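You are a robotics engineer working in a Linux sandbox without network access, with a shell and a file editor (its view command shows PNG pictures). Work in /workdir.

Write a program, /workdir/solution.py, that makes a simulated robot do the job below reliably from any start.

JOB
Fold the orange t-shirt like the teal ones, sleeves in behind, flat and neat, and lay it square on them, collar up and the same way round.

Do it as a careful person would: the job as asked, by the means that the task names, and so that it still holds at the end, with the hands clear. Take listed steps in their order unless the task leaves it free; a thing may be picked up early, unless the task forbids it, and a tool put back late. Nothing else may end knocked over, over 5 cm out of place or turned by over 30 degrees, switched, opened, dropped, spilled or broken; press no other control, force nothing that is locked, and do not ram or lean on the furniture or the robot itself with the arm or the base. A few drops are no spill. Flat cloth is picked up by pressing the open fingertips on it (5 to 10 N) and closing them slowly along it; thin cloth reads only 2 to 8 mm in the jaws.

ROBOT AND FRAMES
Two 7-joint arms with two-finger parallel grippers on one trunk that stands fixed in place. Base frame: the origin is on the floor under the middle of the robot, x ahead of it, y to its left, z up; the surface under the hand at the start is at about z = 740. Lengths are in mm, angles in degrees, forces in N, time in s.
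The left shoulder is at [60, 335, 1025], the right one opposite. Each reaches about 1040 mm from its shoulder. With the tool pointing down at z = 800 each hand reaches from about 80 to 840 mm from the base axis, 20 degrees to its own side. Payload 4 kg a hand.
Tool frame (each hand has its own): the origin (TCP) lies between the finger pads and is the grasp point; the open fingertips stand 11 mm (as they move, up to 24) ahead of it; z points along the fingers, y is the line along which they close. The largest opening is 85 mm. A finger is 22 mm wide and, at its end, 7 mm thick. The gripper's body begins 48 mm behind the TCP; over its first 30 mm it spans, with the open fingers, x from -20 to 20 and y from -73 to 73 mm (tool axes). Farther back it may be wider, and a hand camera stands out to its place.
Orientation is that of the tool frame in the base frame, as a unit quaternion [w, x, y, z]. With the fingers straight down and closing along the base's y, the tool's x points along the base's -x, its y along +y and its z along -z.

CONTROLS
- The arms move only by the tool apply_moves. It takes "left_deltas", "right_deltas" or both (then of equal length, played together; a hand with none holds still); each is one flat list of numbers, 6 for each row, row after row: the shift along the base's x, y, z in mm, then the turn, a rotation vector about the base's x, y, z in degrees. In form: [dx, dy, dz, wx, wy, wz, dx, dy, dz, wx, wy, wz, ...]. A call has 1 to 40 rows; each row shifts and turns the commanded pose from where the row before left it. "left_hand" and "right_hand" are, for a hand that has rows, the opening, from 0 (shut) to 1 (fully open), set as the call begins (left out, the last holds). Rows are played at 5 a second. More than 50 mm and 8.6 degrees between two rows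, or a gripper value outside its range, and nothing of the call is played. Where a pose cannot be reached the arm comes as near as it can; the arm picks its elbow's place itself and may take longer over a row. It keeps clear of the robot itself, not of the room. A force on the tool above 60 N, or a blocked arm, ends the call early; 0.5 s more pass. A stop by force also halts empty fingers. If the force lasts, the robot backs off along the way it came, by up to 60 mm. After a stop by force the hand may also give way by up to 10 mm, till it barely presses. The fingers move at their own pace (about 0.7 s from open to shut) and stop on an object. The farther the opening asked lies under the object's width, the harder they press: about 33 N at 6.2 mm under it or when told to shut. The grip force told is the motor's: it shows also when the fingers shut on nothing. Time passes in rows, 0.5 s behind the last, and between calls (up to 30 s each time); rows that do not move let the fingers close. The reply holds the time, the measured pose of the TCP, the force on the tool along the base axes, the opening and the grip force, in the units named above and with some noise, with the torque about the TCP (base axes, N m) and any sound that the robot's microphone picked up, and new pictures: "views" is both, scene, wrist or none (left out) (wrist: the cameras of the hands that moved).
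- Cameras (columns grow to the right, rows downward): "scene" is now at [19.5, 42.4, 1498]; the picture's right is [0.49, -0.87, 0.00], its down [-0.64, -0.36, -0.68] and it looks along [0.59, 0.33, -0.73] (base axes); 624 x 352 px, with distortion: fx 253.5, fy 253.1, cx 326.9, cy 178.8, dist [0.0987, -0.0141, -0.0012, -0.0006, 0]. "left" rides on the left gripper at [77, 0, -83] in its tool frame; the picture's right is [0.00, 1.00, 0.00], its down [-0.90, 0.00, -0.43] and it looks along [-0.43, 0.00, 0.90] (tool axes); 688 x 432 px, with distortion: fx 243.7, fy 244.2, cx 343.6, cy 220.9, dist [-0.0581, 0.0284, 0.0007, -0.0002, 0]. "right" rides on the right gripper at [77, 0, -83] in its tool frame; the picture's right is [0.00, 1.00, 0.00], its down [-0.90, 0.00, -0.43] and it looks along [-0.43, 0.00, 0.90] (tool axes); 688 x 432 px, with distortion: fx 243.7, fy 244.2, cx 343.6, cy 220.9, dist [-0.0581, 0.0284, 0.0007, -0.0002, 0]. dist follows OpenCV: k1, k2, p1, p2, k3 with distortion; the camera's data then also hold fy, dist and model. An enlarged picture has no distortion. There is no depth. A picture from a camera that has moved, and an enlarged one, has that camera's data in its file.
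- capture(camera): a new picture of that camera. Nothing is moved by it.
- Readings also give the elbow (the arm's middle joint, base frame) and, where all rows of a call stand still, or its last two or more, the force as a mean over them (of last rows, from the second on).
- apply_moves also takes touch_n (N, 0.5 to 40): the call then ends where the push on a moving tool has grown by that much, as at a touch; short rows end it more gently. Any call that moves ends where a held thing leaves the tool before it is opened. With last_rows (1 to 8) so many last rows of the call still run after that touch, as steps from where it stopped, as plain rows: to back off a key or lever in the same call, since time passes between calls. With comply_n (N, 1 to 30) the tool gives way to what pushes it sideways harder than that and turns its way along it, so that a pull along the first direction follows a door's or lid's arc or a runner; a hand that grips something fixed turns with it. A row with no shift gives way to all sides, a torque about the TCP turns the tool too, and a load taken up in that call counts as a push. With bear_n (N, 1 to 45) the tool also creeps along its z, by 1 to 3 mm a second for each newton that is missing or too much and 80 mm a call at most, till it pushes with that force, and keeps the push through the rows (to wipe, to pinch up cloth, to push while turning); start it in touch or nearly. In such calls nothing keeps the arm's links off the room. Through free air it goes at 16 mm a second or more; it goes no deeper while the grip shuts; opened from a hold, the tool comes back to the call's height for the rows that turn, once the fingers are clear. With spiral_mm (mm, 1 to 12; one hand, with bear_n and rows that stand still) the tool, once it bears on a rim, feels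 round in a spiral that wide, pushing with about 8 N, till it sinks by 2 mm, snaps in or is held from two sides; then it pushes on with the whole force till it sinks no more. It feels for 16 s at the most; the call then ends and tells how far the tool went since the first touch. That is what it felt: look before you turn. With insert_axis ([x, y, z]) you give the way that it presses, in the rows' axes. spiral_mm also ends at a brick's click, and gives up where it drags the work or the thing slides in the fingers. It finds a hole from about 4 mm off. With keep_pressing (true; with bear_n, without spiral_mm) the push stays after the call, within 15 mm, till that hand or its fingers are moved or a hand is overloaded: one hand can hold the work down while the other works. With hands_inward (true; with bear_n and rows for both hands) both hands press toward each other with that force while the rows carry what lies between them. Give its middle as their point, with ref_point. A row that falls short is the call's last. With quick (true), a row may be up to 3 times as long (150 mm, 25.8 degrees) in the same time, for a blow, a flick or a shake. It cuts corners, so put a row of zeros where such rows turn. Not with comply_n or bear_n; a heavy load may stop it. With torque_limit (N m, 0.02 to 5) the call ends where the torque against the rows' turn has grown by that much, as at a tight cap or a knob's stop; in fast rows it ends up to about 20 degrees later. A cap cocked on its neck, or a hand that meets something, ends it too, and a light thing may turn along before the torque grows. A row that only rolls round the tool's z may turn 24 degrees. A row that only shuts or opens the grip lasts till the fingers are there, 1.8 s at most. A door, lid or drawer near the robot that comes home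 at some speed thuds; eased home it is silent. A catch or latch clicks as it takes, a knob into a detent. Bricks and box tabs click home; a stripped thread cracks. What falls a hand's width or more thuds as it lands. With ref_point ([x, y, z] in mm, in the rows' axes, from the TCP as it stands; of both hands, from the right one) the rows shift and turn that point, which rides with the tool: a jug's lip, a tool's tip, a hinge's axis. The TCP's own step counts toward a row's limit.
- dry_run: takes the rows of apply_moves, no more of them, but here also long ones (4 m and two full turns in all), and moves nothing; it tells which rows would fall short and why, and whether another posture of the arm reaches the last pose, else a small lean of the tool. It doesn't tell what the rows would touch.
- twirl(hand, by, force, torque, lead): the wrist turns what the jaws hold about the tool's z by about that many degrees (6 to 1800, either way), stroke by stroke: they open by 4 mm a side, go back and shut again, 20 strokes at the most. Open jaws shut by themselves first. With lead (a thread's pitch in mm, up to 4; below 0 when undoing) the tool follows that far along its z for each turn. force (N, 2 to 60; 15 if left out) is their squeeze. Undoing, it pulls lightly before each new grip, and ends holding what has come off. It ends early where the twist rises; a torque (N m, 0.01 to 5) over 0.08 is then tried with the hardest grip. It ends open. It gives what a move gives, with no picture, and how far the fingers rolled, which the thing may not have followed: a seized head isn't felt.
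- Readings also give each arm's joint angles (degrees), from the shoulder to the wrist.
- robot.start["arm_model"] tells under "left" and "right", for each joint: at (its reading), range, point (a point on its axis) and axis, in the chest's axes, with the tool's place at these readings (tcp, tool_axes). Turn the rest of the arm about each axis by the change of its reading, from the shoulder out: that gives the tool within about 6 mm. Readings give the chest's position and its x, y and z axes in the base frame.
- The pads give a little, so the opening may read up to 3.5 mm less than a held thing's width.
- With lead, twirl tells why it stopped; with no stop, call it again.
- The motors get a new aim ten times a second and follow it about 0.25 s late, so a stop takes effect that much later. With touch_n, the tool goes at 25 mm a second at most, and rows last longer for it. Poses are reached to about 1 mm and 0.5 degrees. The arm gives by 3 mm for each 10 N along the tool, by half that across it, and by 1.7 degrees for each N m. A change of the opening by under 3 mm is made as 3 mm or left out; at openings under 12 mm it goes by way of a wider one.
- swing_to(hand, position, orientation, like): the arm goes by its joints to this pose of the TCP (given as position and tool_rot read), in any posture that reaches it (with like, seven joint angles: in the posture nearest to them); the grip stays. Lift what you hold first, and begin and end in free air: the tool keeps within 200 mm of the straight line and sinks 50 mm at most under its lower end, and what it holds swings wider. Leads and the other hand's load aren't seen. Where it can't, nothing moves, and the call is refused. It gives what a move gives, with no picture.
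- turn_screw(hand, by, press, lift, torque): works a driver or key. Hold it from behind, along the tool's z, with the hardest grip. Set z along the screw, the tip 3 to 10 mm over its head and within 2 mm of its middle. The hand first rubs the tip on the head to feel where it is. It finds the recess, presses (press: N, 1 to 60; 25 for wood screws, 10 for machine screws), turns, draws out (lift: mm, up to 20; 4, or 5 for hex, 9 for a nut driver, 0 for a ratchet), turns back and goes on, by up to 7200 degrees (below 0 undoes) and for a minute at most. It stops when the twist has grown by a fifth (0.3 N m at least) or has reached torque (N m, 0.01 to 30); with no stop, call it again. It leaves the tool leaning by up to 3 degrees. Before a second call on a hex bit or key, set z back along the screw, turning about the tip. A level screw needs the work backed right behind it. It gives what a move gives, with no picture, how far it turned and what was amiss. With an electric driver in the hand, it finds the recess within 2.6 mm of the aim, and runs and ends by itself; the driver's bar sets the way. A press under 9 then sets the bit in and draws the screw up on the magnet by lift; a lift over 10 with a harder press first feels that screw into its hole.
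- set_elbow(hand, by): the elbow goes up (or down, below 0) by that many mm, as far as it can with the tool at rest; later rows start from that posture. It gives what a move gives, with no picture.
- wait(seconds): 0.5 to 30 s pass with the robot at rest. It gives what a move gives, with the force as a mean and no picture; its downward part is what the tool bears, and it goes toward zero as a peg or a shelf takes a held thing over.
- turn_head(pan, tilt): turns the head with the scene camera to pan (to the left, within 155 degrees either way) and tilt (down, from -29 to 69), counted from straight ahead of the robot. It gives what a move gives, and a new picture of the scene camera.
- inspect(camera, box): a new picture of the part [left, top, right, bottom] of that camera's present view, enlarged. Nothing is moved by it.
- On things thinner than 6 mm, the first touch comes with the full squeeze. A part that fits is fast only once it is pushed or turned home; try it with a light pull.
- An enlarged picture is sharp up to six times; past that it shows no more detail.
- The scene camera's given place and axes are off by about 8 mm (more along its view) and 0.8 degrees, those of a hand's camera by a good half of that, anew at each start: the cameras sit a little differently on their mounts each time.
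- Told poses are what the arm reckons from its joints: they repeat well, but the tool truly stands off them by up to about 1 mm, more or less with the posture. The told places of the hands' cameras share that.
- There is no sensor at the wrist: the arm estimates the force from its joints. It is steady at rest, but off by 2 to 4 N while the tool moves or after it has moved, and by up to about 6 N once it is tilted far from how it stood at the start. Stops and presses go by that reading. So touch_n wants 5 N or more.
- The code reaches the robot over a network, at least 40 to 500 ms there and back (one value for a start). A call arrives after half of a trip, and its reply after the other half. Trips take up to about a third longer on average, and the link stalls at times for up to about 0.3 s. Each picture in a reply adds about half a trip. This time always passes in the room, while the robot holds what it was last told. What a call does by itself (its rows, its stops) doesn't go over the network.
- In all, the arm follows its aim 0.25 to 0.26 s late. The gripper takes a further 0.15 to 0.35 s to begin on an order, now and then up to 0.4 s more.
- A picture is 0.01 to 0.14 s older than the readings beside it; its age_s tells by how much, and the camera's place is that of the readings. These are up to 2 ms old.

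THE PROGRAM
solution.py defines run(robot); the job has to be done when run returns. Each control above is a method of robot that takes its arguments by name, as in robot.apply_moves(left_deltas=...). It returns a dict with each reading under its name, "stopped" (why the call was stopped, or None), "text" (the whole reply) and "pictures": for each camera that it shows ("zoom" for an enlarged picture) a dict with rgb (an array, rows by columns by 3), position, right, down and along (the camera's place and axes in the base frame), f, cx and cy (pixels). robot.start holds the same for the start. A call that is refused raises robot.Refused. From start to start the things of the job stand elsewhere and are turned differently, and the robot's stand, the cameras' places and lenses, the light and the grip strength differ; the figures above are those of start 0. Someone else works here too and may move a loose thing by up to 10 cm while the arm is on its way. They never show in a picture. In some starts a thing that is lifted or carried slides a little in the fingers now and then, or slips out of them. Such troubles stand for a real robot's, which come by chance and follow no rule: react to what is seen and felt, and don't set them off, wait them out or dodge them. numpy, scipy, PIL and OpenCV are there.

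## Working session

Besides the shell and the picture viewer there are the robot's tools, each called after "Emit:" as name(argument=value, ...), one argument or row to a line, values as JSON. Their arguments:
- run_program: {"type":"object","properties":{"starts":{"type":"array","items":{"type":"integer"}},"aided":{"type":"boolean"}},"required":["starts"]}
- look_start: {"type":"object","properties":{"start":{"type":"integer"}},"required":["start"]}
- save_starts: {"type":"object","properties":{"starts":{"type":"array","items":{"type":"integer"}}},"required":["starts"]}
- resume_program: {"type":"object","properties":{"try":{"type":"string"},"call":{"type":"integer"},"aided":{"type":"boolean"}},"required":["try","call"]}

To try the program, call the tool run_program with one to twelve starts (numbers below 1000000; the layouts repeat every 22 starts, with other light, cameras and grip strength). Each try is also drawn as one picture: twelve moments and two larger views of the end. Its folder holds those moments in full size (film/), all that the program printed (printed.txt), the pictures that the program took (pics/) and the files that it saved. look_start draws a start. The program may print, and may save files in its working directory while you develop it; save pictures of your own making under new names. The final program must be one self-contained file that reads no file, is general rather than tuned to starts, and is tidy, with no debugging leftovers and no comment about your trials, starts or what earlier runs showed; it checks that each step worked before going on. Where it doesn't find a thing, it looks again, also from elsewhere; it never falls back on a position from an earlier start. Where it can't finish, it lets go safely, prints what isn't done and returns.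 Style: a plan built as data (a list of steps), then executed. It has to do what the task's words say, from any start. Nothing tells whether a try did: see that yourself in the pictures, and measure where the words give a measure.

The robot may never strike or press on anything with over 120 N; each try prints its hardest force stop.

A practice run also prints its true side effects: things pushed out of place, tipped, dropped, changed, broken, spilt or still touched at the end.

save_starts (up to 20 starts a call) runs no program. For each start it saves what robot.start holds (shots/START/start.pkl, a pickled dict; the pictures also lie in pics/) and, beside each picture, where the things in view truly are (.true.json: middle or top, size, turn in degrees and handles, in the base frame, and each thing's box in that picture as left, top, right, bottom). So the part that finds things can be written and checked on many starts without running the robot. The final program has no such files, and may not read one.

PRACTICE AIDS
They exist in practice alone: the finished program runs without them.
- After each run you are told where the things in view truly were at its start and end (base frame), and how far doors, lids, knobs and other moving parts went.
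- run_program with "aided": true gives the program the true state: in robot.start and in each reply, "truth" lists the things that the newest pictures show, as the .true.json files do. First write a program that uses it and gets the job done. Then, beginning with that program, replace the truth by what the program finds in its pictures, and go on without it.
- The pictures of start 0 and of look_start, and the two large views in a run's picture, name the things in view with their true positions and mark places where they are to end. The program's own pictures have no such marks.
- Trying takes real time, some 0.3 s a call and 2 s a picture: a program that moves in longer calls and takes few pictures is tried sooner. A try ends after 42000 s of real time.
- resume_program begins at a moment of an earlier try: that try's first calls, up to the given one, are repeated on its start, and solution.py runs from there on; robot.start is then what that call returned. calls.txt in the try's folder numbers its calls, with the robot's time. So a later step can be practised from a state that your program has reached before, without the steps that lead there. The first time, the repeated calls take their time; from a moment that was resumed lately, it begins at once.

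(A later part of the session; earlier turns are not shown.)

```bash
cd /workdir && cat src/a_head.py src/b_vision.py src/c_shirt.py
```

```text
"""Spread a crumpled t-shirt, fold it like those on the pile and lay it on them.

Lengths are in mm, angles in degrees, forces in N, all in the base frame.
"""
import itertools
from dataclasses import dataclass, field

import cv2
import numpy as np
from scipy import ndimage, optimize
from scipy.spatial.transform import Rotation

TABLE_Z = 740.0
HANDS = ("left", "right")
SIDE = {"left": 1, "right": -1}
OTHER = {"left": "right", "right": "left"}


class Setback(Exception):
    """A step did not work; the plan may go back and try again."""


# ---------------------------------------------------------------- plane geometry

def unit(angle):
    a = np.radians(angle)
    return np.stack([np.cos(a), np.sin(a)], -1)


def heading(v):
    v = np.asarray(v, float)
    return np.degrees(np.arctan2(v[..., 1], v[..., 0]))


def wrap(angle, period=360):
    return (angle + period / 2) % period - period / 2


def length(v):
    return np.linalg.norm(v, axis=-1)


@dataclass
class Frame:
    """Axes on the table: the second points along `angle`, the first to its right."""
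    origin: np.ndarray
    angle: float

    def axes(self):
        return unit([self.angle - 90, self.angle])

    def world(self, points):
        return self.origin + np.asarray(points, float) @ self.axes()

    def local(self, points):
        return (np.asarray(points, float) - self.origin) @ self.axes().T


@dataclass
class Box(Frame):
    """A rectangle about its middle."""
    size: np.ndarray

    @staticmethod
    def around(points, angle=None):
        if angle is None:
            angle = cv2.minAreaRect(np.float32(points))[2]
        frame = Frame(np.zeros(2), angle)
        low, high = frame.local(points).min(0), frame.local(points).max(0)
        return Box(frame.world((low + high) / 2), angle, high - low)

    def corners(self):
        return self.world(np.array([[-1, -1], [1, -1], [1, 1], [-1, 1]]) * self.size / 2)

    def outside(self, points):
        """How far points lie outside; below zero within."""
        over = np.abs(self.local(points)) - self.size / 2
        return length(np.maximum(over, 0)) + np.minimum(over.max(-1), 0)


# ---------------------------------------------------------------- pictures

def disc(radius):
    size = 2 * max(int(round(radius)), 1) + 1
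    return cv2.getStructuringElement(cv2.MORPH_ELLIPSE, (size, size))


def morph(mask, operation, radius):
    return cv2.morphologyEx(mask.astype(np.uint8), operation, disc(radius)) > 0


def largest(mask):
    """The largest patch of a mask, with its holes filled."""
    outlines, _ = cv2.findContours(mask.astype(np.uint8), cv2.RETR_EXTERNAL, cv2.CHAIN_APPROX_NONE)
    patch = np.zeros(mask.shape, np.uint8)
    if outlines:
        cv2.drawContours(patch, [max(outlines, key=cv2.contourArea)], -1, 1, -1)
    return patch > 0


def rim(mask):
    """The outline of a mask's largest patch, as (column, row) points."""
    outlines, _ = cv2.findContours(mask.astype(np.uint8), cv2.RETR_EXTERNAL, cv2.CHAIN_APPROX_NONE)
    return max(outlines, key=cv2.contourArea)[:, 0].astype(float) if outlines else np.zeros((0, 2))


class View:
    """A picture with its camera's place, corrected for how the camera sits on its mount."""

    def __init__(self, camera, picture, mount):
        self.camera, self.picture = camera, picture
        self.rgb = np.ascontiguousarray(picture["rgb"], np.uint8)
        self.focal = np.array([picture["f"], picture.get("fy", picture["f"])], float)
        self.centre = np.array([picture["cx"], picture["cy"]], float)
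        self.dist = np.array(picture.get("dist", np.zeros(5)), float)
        self.mount(mount)

    def mount(self, offset):
        told = np.array([self.picture[k] for k in ("right", "down", "along")], float)
        self.position = np.array(self.picture["position"], float) + offset[:3] @ told
        self.axes = Rotation.from_rotvec(offset[3:], degrees=True).as_matrix() @ told

    def distort(self, flat):
        k1, k2, p1, p2, k3 = self.dist
        x, y = flat[..., 0], flat[..., 1]
        r2 = np.minimum(x * x + y * y, 4.0)
        gain = 1 + r2 * (k1 + r2 * (k2 + r2 * k3))
        return np.stack([x * gain + 2 * p1 * x * y + p2 * (r2 + 2 * x * x),
                         y * gain + 2 * p2 * x * y + p1 * (r2 + 2 * y * y)], -1)

    def project(self, xy, z):
        seen = (np.asarray(xy) - self.position[:2]) @ self.axes[:, :2].T
        seen = seen + (np.asarray(z)[..., None] - self.position[2]) * self.axes[:, 2]
        flat = np.clip(seen[..., :2] / np.maximum(seen[..., 2:], 1e-3), -5, 5)
        return self.distort(flat) * self.focal + self.centre

    def bearings(self, pixels):
        """Sight lines through pixels, in the camera's axes."""
        aim = (np.asarray(pixels, float) - self.centre) / self.focal
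        flat = aim.copy()
        for _ in range(8):
            flat += aim - self.distort(flat)
        return np.concatenate([flat, np.ones_like(flat[..., :1])], -1)

    def meet(self, bearings, z):
        rays = bearings @ self.axes
        return self.position[:2] + rays[..., :2] * (z - self.position[2]) / np.minimum(rays[..., 2:], -0.02)

    def locate(self, pixels, z):
        return self.meet(self.bearings(pixels), z)

    def sample(self, image, xy, z):
        """An image of this view's size, read at a grid of places at height z."""
        pixels = np.float32(self.project(xy, z))
        return cv2.remap(np.float32(image), pixels[..., 0], pixels[..., 1], cv2.INTER_LINEAR)

    def clear(self):
        """The pixels that the camera's own open fingers don't hide."""
        rows, columns = np.indices(self.rgb.shape[:2])
        if self.camera == "scene":
            return rows >= 0
        x, y = np.abs(columns - self.centre[0]) / self.focal[0], (rows - self.centre[1]) / self.focal[1]
        return ~((y > 0.08) & (x > 0.27) & (x < 0.45 + 1.6 * y) | (y > 0.6))

    def colours(self):
        """Masks of the orange cloth, the teal cloth and the blue of the chest print."""
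        rgb = cv2.GaussianBlur(self.rgb, (0, 0), 0.6).astype(np.float32)
        few = rgb[::4, ::4].reshape(-1, 3)
        pale = few[few.min(1) > 0.65 * few.max(1)]
        if len(pale) > 200:
            white = np.median(pale[pale[:, 1] >= np.percentile(pale[:, 1], 75)], 0) + 1
            rgb *= white.mean() / white
        hue, saturation, value = cv2.split(cv2.cvtColor(rgb / 255, cv2.COLOR_RGB2HSV))
        lit = value > 0.06
        return {"orange": lit & (hue > 20) & (hue < 56) & (saturation > 0.47),
                "teal": lit & (hue > 160) & (hue < 202) & (saturation > 0.27),
                "blue": lit & (hue > 202) & (hue < 250) & (saturation > 0.2)}


def hull(mask):
    filled = np.zeros(mask.shape, np.uint8)
    if mask.any():
        cv2.fillConvexPoly(filled, cv2.convexHull(np.argwhere(mask)[:, ::-1].astype(np.int32)), 1)
    return filled > 0


def table_outline(view):
    """The table top: the smooth, bright area that has the shirts on it."""
    grey = cv2.GaussianBlur(view.rgb.min(2).astype(np.float32), (0, 0), 1.0)
    slope = np.hypot(*np.gradient(np.log(grey + 10)))
    colours = view.colours()
    cloth = morph(colours["orange"] | colours["teal"], cv2.MORPH_OPEN, 2)
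    plain = (slope < 0.03) & (grey > 0.45 * np.percentile(grey, 95))
    labels, _ = ndimage.label(morph(plain, cv2.MORPH_OPEN, 3))
    patches = [labels == k for k in 1 + np.flatnonzero(np.bincount(labels.ravel())[1:] > 6000)]
    patches = [patch for patch in patches if (hull(patch) & cloth).sum() > 300]
    if not patches:
        return None
    top = morph(max(patches, key=lambda patch: grey[patch].mean()), cv2.MORPH_DILATE, 2)
    table = Box.around(view.locate(rim(top), TABLE_Z))
    return table if table.size.min() > 450 and table.size.max() < 2500 else None


def table_edge_points(view, table, span):
    """Sight lines to the table's four edges near where they are expected, and each one's side."""
    grey, clear = view.rgb.min(2), view.clear()
    steps = np.arange(-span - 10, span + 10.1)
    bearings, sides = [], []
    for side in range(4):
        edge = Frame(table.origin, table.angle + 90 * side)
        half, away = table.size[side % 2] / 2, table.size[1 - side % 2] / 2
        stations = np.arange(25 - half, half - 25, 20)
        places = edge.world(np.stack(np.meshgrid(stations, away + steps, indexing="ij"), -1))
        profile = view.sample(grey, places, TABLE_Z)
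        fall = -ndimage.gaussian_filter1d(profile, 2.0, axis=1, order=1)
        at = 10 + fall[:, 10:-10].argmax(1)
        rows = np.arange(len(at))
        inner, outer = profile[rows, at - 9], profile[rows, at + 9]
        good = (view.sample(clear, places, TABLE_Z).min(1) > 0.99) & (outer < 0.8 * inner)
        good &= (inner > 0.5 * np.percentile(grey, 95)) & (np.abs(profile[:, 0] - inner) < 0.15 * inner)
        bearings.append(view.bearings(view.project(places[rows, at][good], TABLE_Z)))
        sides.append(np.full(good.sum(), side))
    return np.concatenate(bearings), np.concatenate(sides)


def calibrate(views, table):
    """Fit the table's rectangle and the cameras' mounts so that all views agree on its edges."""
    cameras = ("scene",) + HANDS
    spread = np.array([[6, 6, 10, 0.6, 0.6, 0.6]] + 2 * [[3, 3, 5, 0.35, 0.35, 0.35]])
    mounts = np.zeros((3, 6))

    def unpack(x):
        for view in views:
            view.mount(x[5:].reshape(3, 6)[cameras.index(view.camera)])
        return Box(x[:2], x[2], x[3:5]), x[5:].reshape(3, 6)

    def misfit(x, edges):
        box, offsets = unpack(x)
        parts = [(offsets / spread).ravel()]
        for view, (bearings, sides) in zip(views, edges):
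            points = view.meet(bearings, TABLE_Z)
            off = ((points - box.origin) * unit(box.angle + 90 * sides)).sum(1) - box.size[1 - sides % 2] / 2
            off *= 500 / np.hypot(length(points - view.position[:2]), view.position[2] - TABLE_Z)
            parts.append(0.5 * np.sign(off) * np.sqrt(np.log1p((off / 1.5) ** 2)))
        return np.concatenate(parts)

    for span in (40, 10):
        edges = [table_edge_points(view, table, span) for view in views]
        x = np.r_[table.origin, table.angle, table.size, mounts.ravel()]
        scale = np.r_[5, 5, 0.5, 5, 5, spread.ravel()]
        table, mounts = unpack(optimize.least_squares(misfit, x, x_scale=scale, args=(edges,), max_nfev=30).x)
    return table, dict(zip(cameras, mounts))


# ---------------------------------------------------------------- the shirts
# The spread shirt's own frame has its origin in the middle of the hem and points to the collar.

HALF_SHIRT = np.array([(152, 0), (152, 275), (190, 265), (238, 350), (135, 405), (55, 432)], float)
SHIRT = np.vstack([HALF_SHIRT, HALF_SHIRT[::-1] * [-1, 1]])
LONGEST, TRAIL = 520, 560  # hanging from one hand: the height, and the way over which it is laid out
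HANG, LAY = 450, 490       # the same from two hands
```

```bash
cd /workdir && cat src/d_arms.py src/e_plan.py
```

```text
# ---------------------------------------------------------------- arms
# A pose is [x, y, z, yaw, lean_x, lean_y]: the place of the shut fingertips, the side on
# which the hand camera sits, and how the fingers lean away from straight down.

SHOULDER = {hand: np.array([60.0, 335.0 * SIDE[hand], 1025.0]) for hand in HANDS}
UPPER_ARM, FOREARM, WRIST_TO_TIP, TCP_TO_TIP = 421.0, 314.0, 334.0, 24.0
FULL_OPENING = 85.0
ROW_SHIFT, ROW_TURN = 44.0, 8.0
LEANS = np.array([p for p in itertools.product(range(-84, 85, 4), repeat=2) if np.hypot(*p) <= 85], float)


def pointing(lean):
    tilt = np.radians(length(lean))[..., None]
    return np.concatenate([np.sin(tilt) * unit(heading(lean)), -np.cos(tilt)], -1)


def leaning(lean):
    return Rotation.from_rotvec([lean[1], -lean[0], 0], degrees=True)


def tool_rotation(pose):
    return leaning(pose[4:]) * Rotation.from_euler("xz", [180, pose[3]], degrees=True)


def tool_place(pose):
    return pose[:3] - TCP_TO_TIP * pointing(pose[4:])


def bearing(hand, place):
    return heading(np.asarray(place)[..., :2] - SHOULDER[hand][:2])


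def posture(hand, tip, lean):
    """Elbow, wrist, and whether the arm takes this pose at ease with its elbow up."""
    along = pointing(lean)
    wrist = tip - WRIST_TO_TIP * along
    span = length(wrist - SHOULDER[hand])[..., None]
    out = (wrist - SHOULDER[hand]) / span
    across = np.cross([0, 0, 1], out)
    across /= length(across)[..., None] + 1e-9
    foot = np.minimum((UPPER_ARM ** 2 - FOREARM ** 2 + span ** 2) / (2 * span), UPPER_ARM)
    elbow = SHOULDER[hand] + foot * out + np.sqrt(UPPER_ARM ** 2 - foot ** 2) * np.cross(out, across)
    forearm = (wrist - elbow) / length(wrist - elbow)[..., None]
    easy = (span[..., 0] > 270) & (span[..., 0] < 712) & (wrist[..., 0] > 170)
    easy &= ((forearm * along).sum(-1) > -0.29) & ((np.cross(forearm, along) * across).sum(-1) > 0.3)
    return elbow, wrist, easy


def pose_at(hand, xy, height, yaw, lean=(0, 0)):
    """The pose at a height over the table, leaning as nearly as wished as the arm allows."""
    tip = np.r_[xy, TABLE_Z + height]
    leans = np.vstack([lean, LEANS])
    cost = length(leans - lean) + 1000 * ~posture(hand, tip, leans)[2]
    if cost.min() >= 1000:
        return np.r_[tip, yaw, 70 * unit(bearing(hand, xy)) * (length(tip - SHOULDER[hand]) > 700)]
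    return np.r_[tip, yaw, leans[cost.argmin()]]


def least_lean(hand, tips):
    """The smallest outward lean that reaches each place; 120 where none does."""
    tips = np.asarray(tips, float)
    out = unit(bearing(hand, tips))
    tilt = np.full(tips.shape[:-1], 120.0)
    for trial in range(66, -1, -6):
        tilt = np.where(posture(hand, tips, trial * out)[2], trial, tilt)
    return tilt[..., None] * out


def strain(left, right):
    """How awkward it is to have both hands at these places: leaning far, or arms close."""
    cost, limbs = 0, []
    for hand, tips in zip(HANDS, (left, right)):
        lean = least_lean(hand, tips)
        low = tips[..., 2] < TABLE_Z + 100
        cost = cost + (length(lean) / np.where(low, 20, 45)) ** 2 + 30 * (length(lean) > 90)
        elbow, wrist, _ = posture(hand, tips, lean)
        limbs.append(np.concatenate([np.linspace(elbow, wrist, 4), np.linspace(wrist, tips, 4)[1:]]))
    gap = length(limbs[0][:, None] - limbs[1][None]).min((0, 1))
    return cost + (np.maximum(np.minimum(210, 0.9 * length(left - right)) - gap, 0) / 25) ** 2


def pinch_pose(hand, xy, closing, slack=20, later=(), camera_side=None):
    """The pose with both fingertips on the table that closes along `closing` or near it.

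    `later` lists (place, turn) pairs that the hand must be able to take with this grip.
    """
    swerve, flip, tilt = (a.ravel() for a in np.meshgrid(
        np.arange(-90, 91, 10), np.arange(-3, 4, 2) * 90, np.arange(-24, 58, 3)))
    yaw = wrap(closing) + flip + swerve
    leans = tilt[:, None] * unit(yaw)
    tips = np.c_[np.tile(xy, (len(yaw), 1)), TABLE_Z + 11 * np.sin(np.radians(np.abs(tilt)))]
    cost = (swerve / slack) ** 2 + (tilt / 20) ** 2 + 1000 * ~posture(hand, tips, leans)[2]
    for place, turn in [(xy, 0), *later]:
        roll = np.abs(yaw + turn - bearing(hand, place))
        cost += (roll / 200) ** 2 + (np.maximum(roll - 140, 0) / 8) ** 2
    if camera_side is not None:
        cost += 1 - np.cos(np.radians(yaw - camera_side))
    best = cost.argmin()
    if cost[best] >= 1000:
        raise Setback(f"the {hand} hand cannot reach the cloth")
    return np.r_[tips[best], yaw[best], leans[best]]


def raised(pose, by):
    return pose + [0, 0, by, 0, 0, 0]


def parked(hand):
    return pose_at(hand, [380, 350 * SIDE[hand]], 330, 0)


class Arms:
    """Moves the hands through poses and checks that they got there."""

    def __init__(self, robot):
        self.robot, self.reading = robot, robot.start

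    def pose(self, hand):
        w, x, y, z = self.reading[hand + "_tool_rot"]
        turn = Rotation.from_quat([x, y, z, w])
        along = turn.apply([0, 0, 1])
        tip = np.array(self.reading[hand + "_position"]) + TCP_TO_TIP * along
        lean = np.degrees(np.arccos(np.clip(-along[2], -1, 1))) * unit(heading(along))
        yaw = heading((leaning(lean).inv() * turn).apply([1, 0, 0]))
        forearm = heading(tip - WRIST_TO_TIP * along - self.reading[hand + "_elbow"])
        about = forearm - SIDE[hand] * self.reading[hand + "_joint angles"][6]
        return np.r_[tip, about + wrap(yaw - about), lean]

    def width(self, hand):
        return self.reading[hand + "_gripper_width"]

    def rows(self, ways, pace):
        ways = {hand: np.array([self.pose(hand), *way]) for hand, way in ways.items()}
        legs = np.array([np.diff(way, axis=0) for way in ways.values()])
        counts = np.maximum(length(legs[..., :3]) / ROW_SHIFT, length(legs[..., 3:]) / ROW_TURN).max(0)
        rows = []
        for leg, count in enumerate(counts):
            for n in itertools.count(max(int(np.ceil(count / pace)), 1)):
                poses = [np.linspace(way[leg], way[leg + 1], n + 1) for way in ways.values()]
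                part = np.array([[np.r_[tool_place(b) - tool_place(a),
                                        (tool_rotation(b) * tool_rotation(a).inv()).as_rotvec(degrees=True)]
                                  for a, b in zip(chain, chain[1:])] for chain in poses])
                if length(part[..., 3:]).max() <= 1.05 * ROW_TURN * max(pace, 1):
                    rows.append(part)
                    break
        return np.concatenate(rows, axis=1)

    def move(self, ways, pace=1.0, opening=None, **options):
        """Lead each hand of `ways` through its poses, all in step."""
        rows = self.rows(ways, pace)
        if opening is not None:
            options.update({hand + "_hand": opening / FULL_OPENING for hand in ways})
        if pace > 1:
            options["quick"] = True
        for first in range(0, rows.shape[1], 40):
            deltas = {hand + "_deltas": part[first:first + 40].ravel().tolist() for hand, part in zip(ways, rows)}
            self.reading = self.robot.apply_moves(**deltas, **options)
            if self.reading["stopped"]:
                if "touch_n" in options:
                    return
                raise Setback(f"a move was stopped: {self.reading['stopped']}")
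        for hand, way in ways.items():
            if "bear_n" not in options and length(self.pose(hand)[:3] - way[-1][:3]) > 25:
                raise Setback(f"the {hand} hand fell short")

    def grip(self, hands, opening, **options):
        """Set the opening with the hands at rest."""
        for hand in hands:
            options.update({hand + "_deltas": [0.0] * 6, hand + "_hand": opening / FULL_OPENING})
        self.reading = self.robot.apply_moves(**options)

    def swing(self, hand, pose):
        """Go to a pose in free air by the joints, ending with the elbow up."""
        x, y, z, w = tool_rotation(pose).as_quat()
        toward = float(bearing(hand, pose))
        like = [-SIDE[hand] * toward, 10, 0, 80, 0, 90, SIDE[hand] * (toward - float(pose[3]))]
        try:
            self.reading = self.robot.swing_to(hand=hand, position=tool_place(pose).tolist(),
                                               orientation=[w, x, y, z], like=like)
        except self.robot.Refused:
            self.move({hand: [pose]})

    def check_hold(self, hands):
        for hand in hands:
            if self.width(hand) < 0.8:
                raise Setback(f"no cloth in the {hand} hand")

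    def pinch(self, poses, opening, thickness=3, force=7):
        """From above: press the open fingertips on the cloth and close them along it."""
        self.move({hand: [raised(pose, thickness + 12), raised(pose, thickness)] for hand, pose in poses.items()},
                  opening=opening)
        self.move({hand: [raised(pose, thickness - 2)] * 2 for hand, pose in poses.items()}, bear_n=force)
        self.grip(poses, 0, bear_n=force)
        self.check_hold(poses)

    def release(self, hands, opening=26):
        """Open, and draw the fingers back along themselves and up."""
        self.grip(hands, opening)
        ways = {}
        for hand in hands:
            pose = self.pose(hand)
            back = pose - np.r_[30 * pointing(pose[4:]), 0, 0, 0]
            ways[hand] = [raised(back, 5), pose_at(hand, back[:2], back[2] - TABLE_Z + 48, back[3], back[4:])]
        self.move(ways)


# ---------------------------------------------------------------- where to work

def lifted(xy, height):
    xy = np.asarray(xy, float)
    return np.concatenate([xy, np.broadcast_to(TABLE_Z + np.asarray(height, float), xy.shape[:-1])[..., None]], -1)


def share_out(a, b, height=0):
    """The cost of giving way `a` to the left hand and `b` to the right, and the other way round."""
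    a, b = lifted(a, height), lifted(b, height)
    return np.stack([strain(a, b).max(-1), strain(b, a).max(-1)])


def hands_for(a, b):
    """Which hands best follow the ways `a` and `b` on the table."""
    return HANDS if share_out(np.atleast_2d(a), np.atleast_2d(b)).argmin() == 0 else HANDS[::-1]


class Sites:
    """The frames in which an outline fits on the table clear of the pile, and a cost for tight ones."""

    def __init__(self, table, pile, outline, most=900):
        outline = np.asarray(outline, float)
        points = np.concatenate([np.linspace(a, b, 5) for a, b in zip(outline, np.roll(outline, 1, 0))])
        points = np.vstack([points, (points + outline.mean(0)) / 2])
        x, y, angle = (a.ravel() for a in np.meshgrid(
            np.arange(380, 720, 25), np.arange(-600, 601, 30), np.arange(-180, 180, 15)))
        self.angle, self.axes = angle, unit(np.stack([angle - 90, angle], -1))
        self.origin = np.c_[x, y] - outline.mean(0) @ self.axes
        places = self.world(points)
        room = np.minimum(-table.outside(places).max(1), pile.outside(places).min(1) - 15)
        cost = (np.maximum(45 - room, 0) / 20) ** 2
        keep = np.argsort(cost + np.hypot(x - 450, y) / 400)[:most]
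        self.angle, self.axes, self.origin, self.cost = angle[keep], self.axes[keep], self.origin[keep], cost[keep]

    def world(self, points):
        return self.origin[:, None] + np.asarray(points, float) @ self.axes

    def frame(self, index):
        return Frame(self.origin[index], float(self.angle[index]))


def pair_angle(left, right):
    """The direction from the right hand to the left, counted so that the arms never cross."""
    return 90 + wrap(heading(left - right) - 90)


def trailing_site(table, pile, hand):
    """Where one hand trails the hanging shirt out: from the frame's far end to its origin."""
    sites = Sites(table, pile, [(-40, -10), (40, -10), (150, 280), (110, 520), (-110, 520), (-150, 280)])
    way = lifted(sites.world([(0, TRAIL), (0, 0)]), [LONGEST, 0])
    cost = sites.cost + ((length(least_lean(hand, way)) / [50, 20]) ** 2).sum(1)
    for corner in ((0, 450), (120, 300), (-120, 300)):
        cost += share_out(sites.world([(0, 0)]), sites.world([corner])).min(0) / 2
    return sites.frame(cost.argmin())


def laying_costs(sites, span):
    """The cost of laying the hanging shirt out with the left hand on the frame's left, or on its right."""
    ways = [sites.world([(x, LAY), (x, LAY / 2), (x, 0)]) for x in (-span / 2, span / 2)]
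    return sites.cost + share_out(*ways, [HANG, HANG / 2, 0])


def folding_costs(sites):
    """The cost of making the folds on a shirt whose hem has its middle at the frame's origin."""
    cost = share_out(sites.world([(-75, 15), (-75, 400)]), sites.world([(75, 15), (75, 400)])).min(0)
    for side in (-1, 1):
        hem, cuff = [(140 * side, 20), (60 * side, 20)], [(220 * side, 330), (-20 * side, 330)]
        cost = cost + share_out(sites.world(hem), sites.world(cuff)).min(0)
    return cost
```

```bash
cd /workdir && cat tools/off.py tools/geo.py tools/mont.py; cat solution.py; ls runs/007_start2 runs/007_start2/pics | head -80; cat runs/007_start2/calls.txt | cut -c1-200
```

```text
import sys,glob,time,os,json,pickle
sys.path.insert(0,'/workdir/tools')
from geo import load
from mont import mont
import types
S=types.ModuleType('S'); sys.modules['S']=S
exec(compile(''.join(open(f).read() for f in sorted(glob.glob('/workdir/src/[a-w]_*.py'))),'/workdir/view/all.py','exec'),S.__dict__)
open('/workdir/view/all.py','w').write(''.join(open(f).read() for f in sorted(glob.glob('/workdir/src/[a-w]_*.py'))))
globals().update({k:v for k,v in S.__dict__.items() if not k.startswith('__')})
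np.set_printoptions(precision=1,suppress=True,linewidth=200)
def V(p,m=None,cam=None):
    cam=cam or p[:-4].split('_')[-1]
    return View(cam,load(p),np.zeros(6) if m is None else m[cam])
import numpy as np, cv2, json, pickle, sys
sys.path.insert(0,'/workdir/tools')
from mont import mont
def load(path):
    d=json.load(open(path[:-4]+'.json')); d={k:(np.array(v,float) if isinstance(v,list) else v) for k,v in d.items()}
    d['rgb']=cv2.imread(path)[:,:,::-1].copy(); return d
def project(pic,P):
    d=np.asarray(P,float)-pic['position']; z=d@pic['along']; zz=np.maximum(z,1e-3)
    x=d@pic['right']/zz; y=d@pic['down']/zz; r2=x*x+y*y
    ok=(z>1)&(r2<3.2)
    if 'dist' in pic:
        k1,k2,p1,p2,k3=pic['dist']; g=1+k1*r2+k2*r2*r2
        x,y=x*g+2*p1*x*y+p2*(r2+2*x*x), y*g+p1*(r2+2*y*y)+2*p2*x*y
    u=pic['f']*x+pic['cx']; v=pic.get('fy',pic['f'])*y+pic['cy']
    return np.where(ok,u,-1e3),np.where(ok,v,-1e3)
def ortho(pic,z=740,res=4,x=(0,1100),y=(-1100,1100)):
    X,Y=np.meshgrid(np.arange(x[1],x[0],-res),np.arange(y[1],y[0],-res),indexing='ij')
    u,v=project(pic,np.stack([X,Y,np.full(X.shape,z)],-1))
    return cv2.remap(pic['rgb'],u.astype('f4'),v.astype('f4'),cv2.INTER_LINEAR)[:,:,::-1].copy()
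import sys, cv2, numpy as np
def mont(ims, cols, out, scale=1.0, labels=None):
    ims=[cv2.imread(i) if isinstance(i,str) else i for i in ims]
    ims=[cv2.resize(i,None,fx=scale,fy=scale,interpolation=cv2.INTER_AREA if scale<1 else cv2.INTER_CUBIC) if scale!=1 else i.copy() for i in ims]
    h=max(i.shape[0] for i in ims); w=max(i.shape[1] for i in ims)
    rows=(len(ims)+cols-1)//cols
    M=np.zeros((rows*h,cols*w,3),np.uint8)
    for k,i in enumerate(ims):
        if i.ndim==2: i=cv2.cvtColor(i,cv2.COLOR_GRAY2BGR)
        if labels: cv2.putText(i,str(labels[k]),(4,16),0,0.55,(0,0,255),2)
        M[k//cols*h:k//cols*h+i.shape[0],k%cols*w:k%cols*w+i.shape[1]]=i
    cv2.imwrite(out,M)
if __name__=='__main__':
    import os
    mont(sys.argv[4:],int(sys.argv[2]),sys.argv[1],float(sys.argv[3]),[os.path.basename(p)[:-4] for p in sys.argv[4:]])
import numpy as np, time, cv2
from scipy.spatial.transform import Rotation as Rot
HANDS=('left','right')
SIDE={'left':1,'right':-1}
SHOULDER={h:np.array([60.,335*SIDE[h],1025]) for h in HANDS}
UPPER,FORE,TOOL=421.,314.,310.
FLIP=Rot.from_quat([1,0,0,0])
def unit(a): a=np.radians(a); return np.array([np.cos(a),np.sin(a)])
def heading(v): return np.degrees(np.arctan2(v[1],v[0]))
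def wrap(a,p=360): return (a+p/2)%p-p/2
def rot(q): return Rot.from_rotvec([q[5],-q[4],0],degrees=True)*Rot.from_euler('z',q[3],degrees=True)*FLIP
def chain(h,q):
    t=np.hypot(q[4],q[5]); z=np.r_[np.array(q[4:6])/max(t,1e-9)*np.sin(np.radians(t)),-np.cos(np.radians(t))]
    w=q[:3]-TOOL*z; d=w-SHOULDER[h]; r=np.linalg.norm(d); d=d/r
    up=np.array([0,0,1.])-d[2]*d; up/=np.linalg.norm(up)
    a=min((UPPER**2-FORE**2+r*r)/(2*r),UPPER)
    e=SHOULDER[h]+a*d+np.sqrt(UPPER**2-a*a)*up
    f=(w-e)/np.linalg.norm(w-e)
    return e,w,r,np.degrees(np.arccos(f@z))
def reach(h,q):
    e,w,r,j6=chain(h,q); return 265<r<705 and j6<106
def pose(h,p,yaw,tilt=None):
    p=np.array(p,float)
    if tilt is not None: return np.r_[p,yaw,tilt*unit(yaw)]
    u=unit(heading(p-SHOULDER[h]))
    for t in range(0,91,3):
        q=np.r_[p,yaw,t*u]
        if reach(h,q): return q
    print('unreachable',h,p); return np.r_[p,yaw,0,0]
class Bot:
    def __init__(s,robot):
        s.r=robot; s.last=robot.start; s.t0=time.time(); s.o=None; s.log('start')
    def now(s,h):
        l=s.last; q=l[h+'_tool_rot']; R=Rot.from_quat(q[1:]+q[:1]); z=R.apply([0,0,1]); p=np.array(l[h+'_position'],float)
        lean=np.degrees(np.arccos(np.clip(-z[2],-1,1)))*unit(heading(z))
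        yaw=heading((Rot.from_rotvec([-lean[1],lean[0],0],degrees=True)*R).apply([1,0,0]))
        g=heading(p-TOOL*z-l[h+'_elbow'])-SIDE[h]*l[h+'_joint angles'][6]
        return np.r_[p,g+wrap(yaw-g),lean]
    def log(s,tag):
        l=s.last
        print(f"[{time.time()-s.t0:.0f}s t={l.get('t')}] {tag} {l.get('stopped') or ''}", *[f"{h[0]}:{np.round(s.now(h)).astype(int).tolist()} F{np.round(l.get(h+'_contact_force')).astype(int).tolist()} w{l.get(h+'_gripper_width')} j3={l[h+'_joint angles'][2]:.0f}" for h in HANDS],*[f'{k[:12]}: {v}' for k,v in l.items() if len(k)>22 and 'allow' not in k])
        for t in l.get('truth') or []:
            if 'orange' in t['name']: s.o=t
    def path(s,tag='',step=48,quick=False,**kw):
        ways={h:[s.now(h)]+[np.array(q,float) for q in kw.pop(h)] for h in HANDS if h in kw}
        rows={h:[] for h in ways}
        k=3 if quick else 1
        for i in range(1,len(next(iter(ways.values())))):
            n=max(1,*[int(np.ceil(max(np.linalg.norm((w[i]-w[i-1])[:3])/(step*k),np.linalg.norm((w[i]-w[i-1])[3:])/(8*k)))) for w in ways.values()])
            for h,w in ways.items():
                Q=np.linspace(w[i-1],w[i],n+1)
                rows[h]+=[np.r_[b[:3]-a[:3],(rot(b)*rot(a).inv()).as_rotvec(degrees=True)] for a,b in zip(Q,Q[1:])]
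        if quick: kw['quick']=True
        n=len(next(iter(rows.values())))
        for i in range(0,n,40):
            s.last=s.r.apply_moves(**{h+'_deltas':np.ravel(r[i:i+40]).tolist() for h,r in rows.items()},**kw)
        s.log(tag); return s.last
    def still(s,hs,n=1,tag='',op=None,**kw):
        for h in hs:
            kw[h+'_deltas']=[0.]*6*n
            if op is not None: kw[h+'_hand']=op
        s.last=s.r.apply_moves(**kw); s.log(tag)
    def home(s,hs=HANDS):
        for h in hs:
            s.last=s.r.swing_to(hand=h,position=[450,400*SIDE[h],1100],orientation=[0,1,0,0],like=[0,10,0,80,0,90,0]); s.log('home')
    def pinch(s,op=.5,z=768,n=7,via=850,**qs):
        s.path('down',**{h:[np.r_[q[:2],via,q[3:]],np.r_[q[:2],z+8,q[3:]],np.r_[q[:2],z,q[3:]]] for h,q in qs.items()},**{h+'_hand':op for h in qs})
        s.still(qs,tag='shut',op=0,bear_n=n)
    def look(s,h,c,z=1150,**kw):
        a=heading(np.array(c[:2])-SHOULDER[h][:2]); o=HANDS[h=='left']
        r=s.path('look',quick=True,step=35,**{h:[pose(h,np.r_[np.array(c[:2])-60*unit(a),z],a,20)],h+'_hand':1,o:[pose(o,[400,520*SIDE[o],1050],0)]},views='both',**kw)
        print('    ',s.o); return r['pictures'][h]
def run(robot):
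    b=Bot(robot); print('wall',time.time())
    y0={h:b.now(h)[3] for h in HANDS}
    robot.turn_head(pan=0,tilt=56)
    r=b.path('s1',quick=True,step=30,views='wrist',**{h:[pose(h,[430,330*SIDE[h],1150],y0[h]/2,0)]*2 for h in HANDS})
    r=b.path('s2',quick=True,step=30,views='both',**{h:[pose(h,[470,380*SIDE[h],1200],0,15)]*2 for h in HANDS})
    T=r['truth']; print('TRUTH',T)
    pc=np.array([t for t in T if 'teal' in t['name']][0]['centre'])
    h='left' if pc[1]>0 else 'right'
    a=heading(pc-SHOULDER[h])
    for d,t in((60,0),(-120,30)):
        for s in(-1,1):
            b.path('pile',quick=True,step=30,views='wrist',**{h:[pose(h,np.r_[pc[:2]+d*unit(a)+s*110*unit(a+90),960],a,t if t else None)]*2})
    c=b.o['centre']; h='left' if c[1]>0 else 'right'
    b.look(h,c,1000)
    print('wall',time.time())
runs/007_start2:
calls.txt
film
film.png
pics
printed.txt
solution.py

runs/007_start2/pics:
039_left.json
039_left.png
039_right.json
039_right.png
039_scene.json
039_scene.png
045_scene.json
045_scene.png
046_scene.json
046_scene.png
047_scene.json
047_scene.png
050_left.json
050_left.png
050_right.json
050_right.png
050_scene.json
050_scene.png
056_left.json
056_left.png
056_right.json
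056_right.png
056_scene.json
056_scene.png
059_left.json
059_left.png
059_right.json
059_right.png
059_scene.json
059_scene.png
064_left.json
064_left.png
064_right.json
064_right.png
064_scene.json
064_scene.png
067_left.json
067_left.png
067_right.json
067_right.png
067_scene.json
067_scene.png
1 3.3 s apply_moves
2 4.8 s apply_moves
3 6.8 s apply_moves
4 8.4 s apply_moves
5 9.4 s apply_moves
6 11.3 s apply_moves
7 12.2 s apply_moves
8 13.8 s apply_moves
9 16.5 s apply_moves
10 17.8 s apply_moves
11 18.8 s apply_moves
12 20.9 s apply_moves
13 22.9 s apply_moves
14 29.2 s apply_moves
15 30.7 s turn_head
16 31.9 s apply_moves
17 35.1 s apply_moves
18 37.7 s apply_moves
19 40.6 s apply_moves
20 43.5 s apply_moves
21 46.2 s apply_moves
22 51.9 s apply_moves
23 55.7 s apply_moves
24 59.1 s apply_moves
25 60.8 s apply_moves
26 61.8 s apply_moves
27 64.9 s apply_moves
28 69.6 s apply_moves
29 72.2 s apply_moves
30 78.0 s apply_moves
31 81.8 s apply_moves
32 85.6 s apply_moves
33 89.2 s apply_moves
34 90.8 s apply_moves
35 91.9 s apply_moves
36 95.5 s apply_moves
37 98.8 s apply_moves
38 101.1 s apply_moves
39 106.8 s apply_moves
40 109.5 s apply_moves
41 111.7 s apply_moves
42 113.0 s apply_moves
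43 115.7 s apply_moves
44 118.8 s apply_moves
45 121.1 s apply_moves
46 126.8 s apply_moves
47 129.5 s apply_moves
48 131.1 s apply_moves
49 132.3 s apply_moves
50 135.0 s apply_moves
```

View /workdir/start0/pics/000_scene.png

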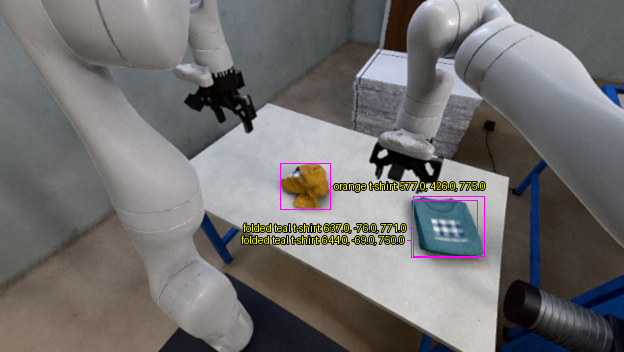

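```bash
cd /workdir && ls runs/005_start12/pics/*.png runs/006_start2/pics/*.png runs/005_start2/pics/*.png; python3 tools/mont.py view/a.png 3 0.8 runs/007_start2/pics/0{39_left,39_right,45_scene,46_scene,47_scene,50_left,50_right,59_left,59_right}.png
```

```text
runs/005_start12/pics/000_left.png
runs/005_start12/pics/000_right.png
runs/005_start12/pics/000_scene.png
runs/005_start12/pics/005_right.png
runs/005_start12/pics/009_right.png
runs/005_start12/pics/009_scene.png
runs/005_start12/pics/010_scene.png
runs/005_start12/pics/011_left.png
runs/005_start12/pics/011_right.png
runs/005_start12/pics/011_scene.png
runs/005_start12/pics/012_right.png
runs/005_start12/pics/012_scene.png
runs/005_start12/pics/014_left.png
runs/005_start12/pics/014_right.png
runs/005_start12/pics/014_scene.png
runs/005_start2/pics/000_left.png
runs/005_start2/pics/000_right.png
runs/005_start2/pics/000_scene.png
runs/005_start2/pics/005_right.png
runs/005_start2/pics/010_right.png
runs/005_start2/pics/010_scene.png
runs/005_start2/pics/012_left.png
runs/005_start2/pics/016_scene.png
runs/005_start2/pics/017_scene.png
runs/005_start2/pics/018_scene.png
runs/005_start2/pics/019_scene.png
runs/005_start2/pics/020_scene.png
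runs/005_start2/pics/022_left.png
runs/005_start2/pics/022_right.png
runs/005_start2/pics/022_scene.png
runs/006_start2/pics/026_left.png
runs/006_start2/pics/026_right.png
runs/006_start2/pics/026_scene.png
runs/006_start2/pics/032_scene.png
runs/006_start2/pics/033_scene.png
runs/006_start2/pics/036_left.png
runs/006_start2/pics/036_right.png
runs/006_start2/pics/036_scene.png
```

View /workdir/view/a.png

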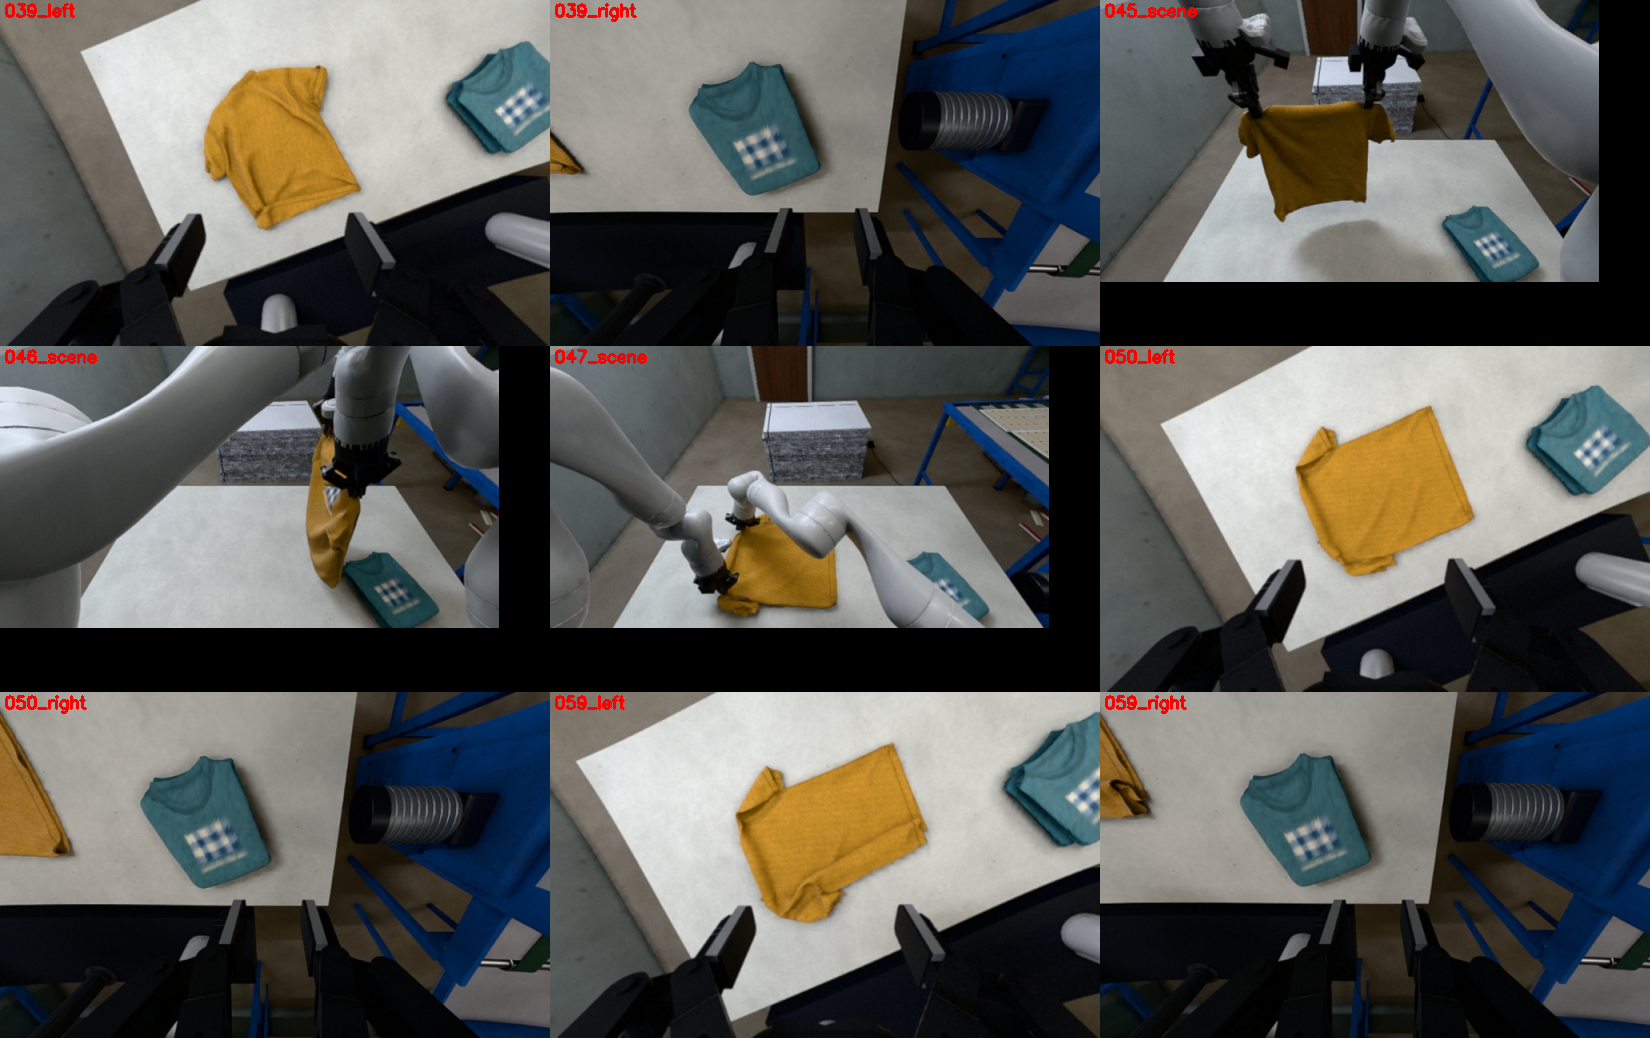

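```bash
cd /workdir && python3 tools/mont.py view/a.png 4 0.65 runs/005_start12/pics/0{05_right,09_scene,10_scene,11_scene,12_scene,14_left,14_right,14_scene}.png runs/005_start2/pics/0{10_scene,12_left,17_scene,18_scene,19_scene,22_left}.png runs/006_start2/pics/0{32_scene,33_scene}.png
```

```text
(no output)
```

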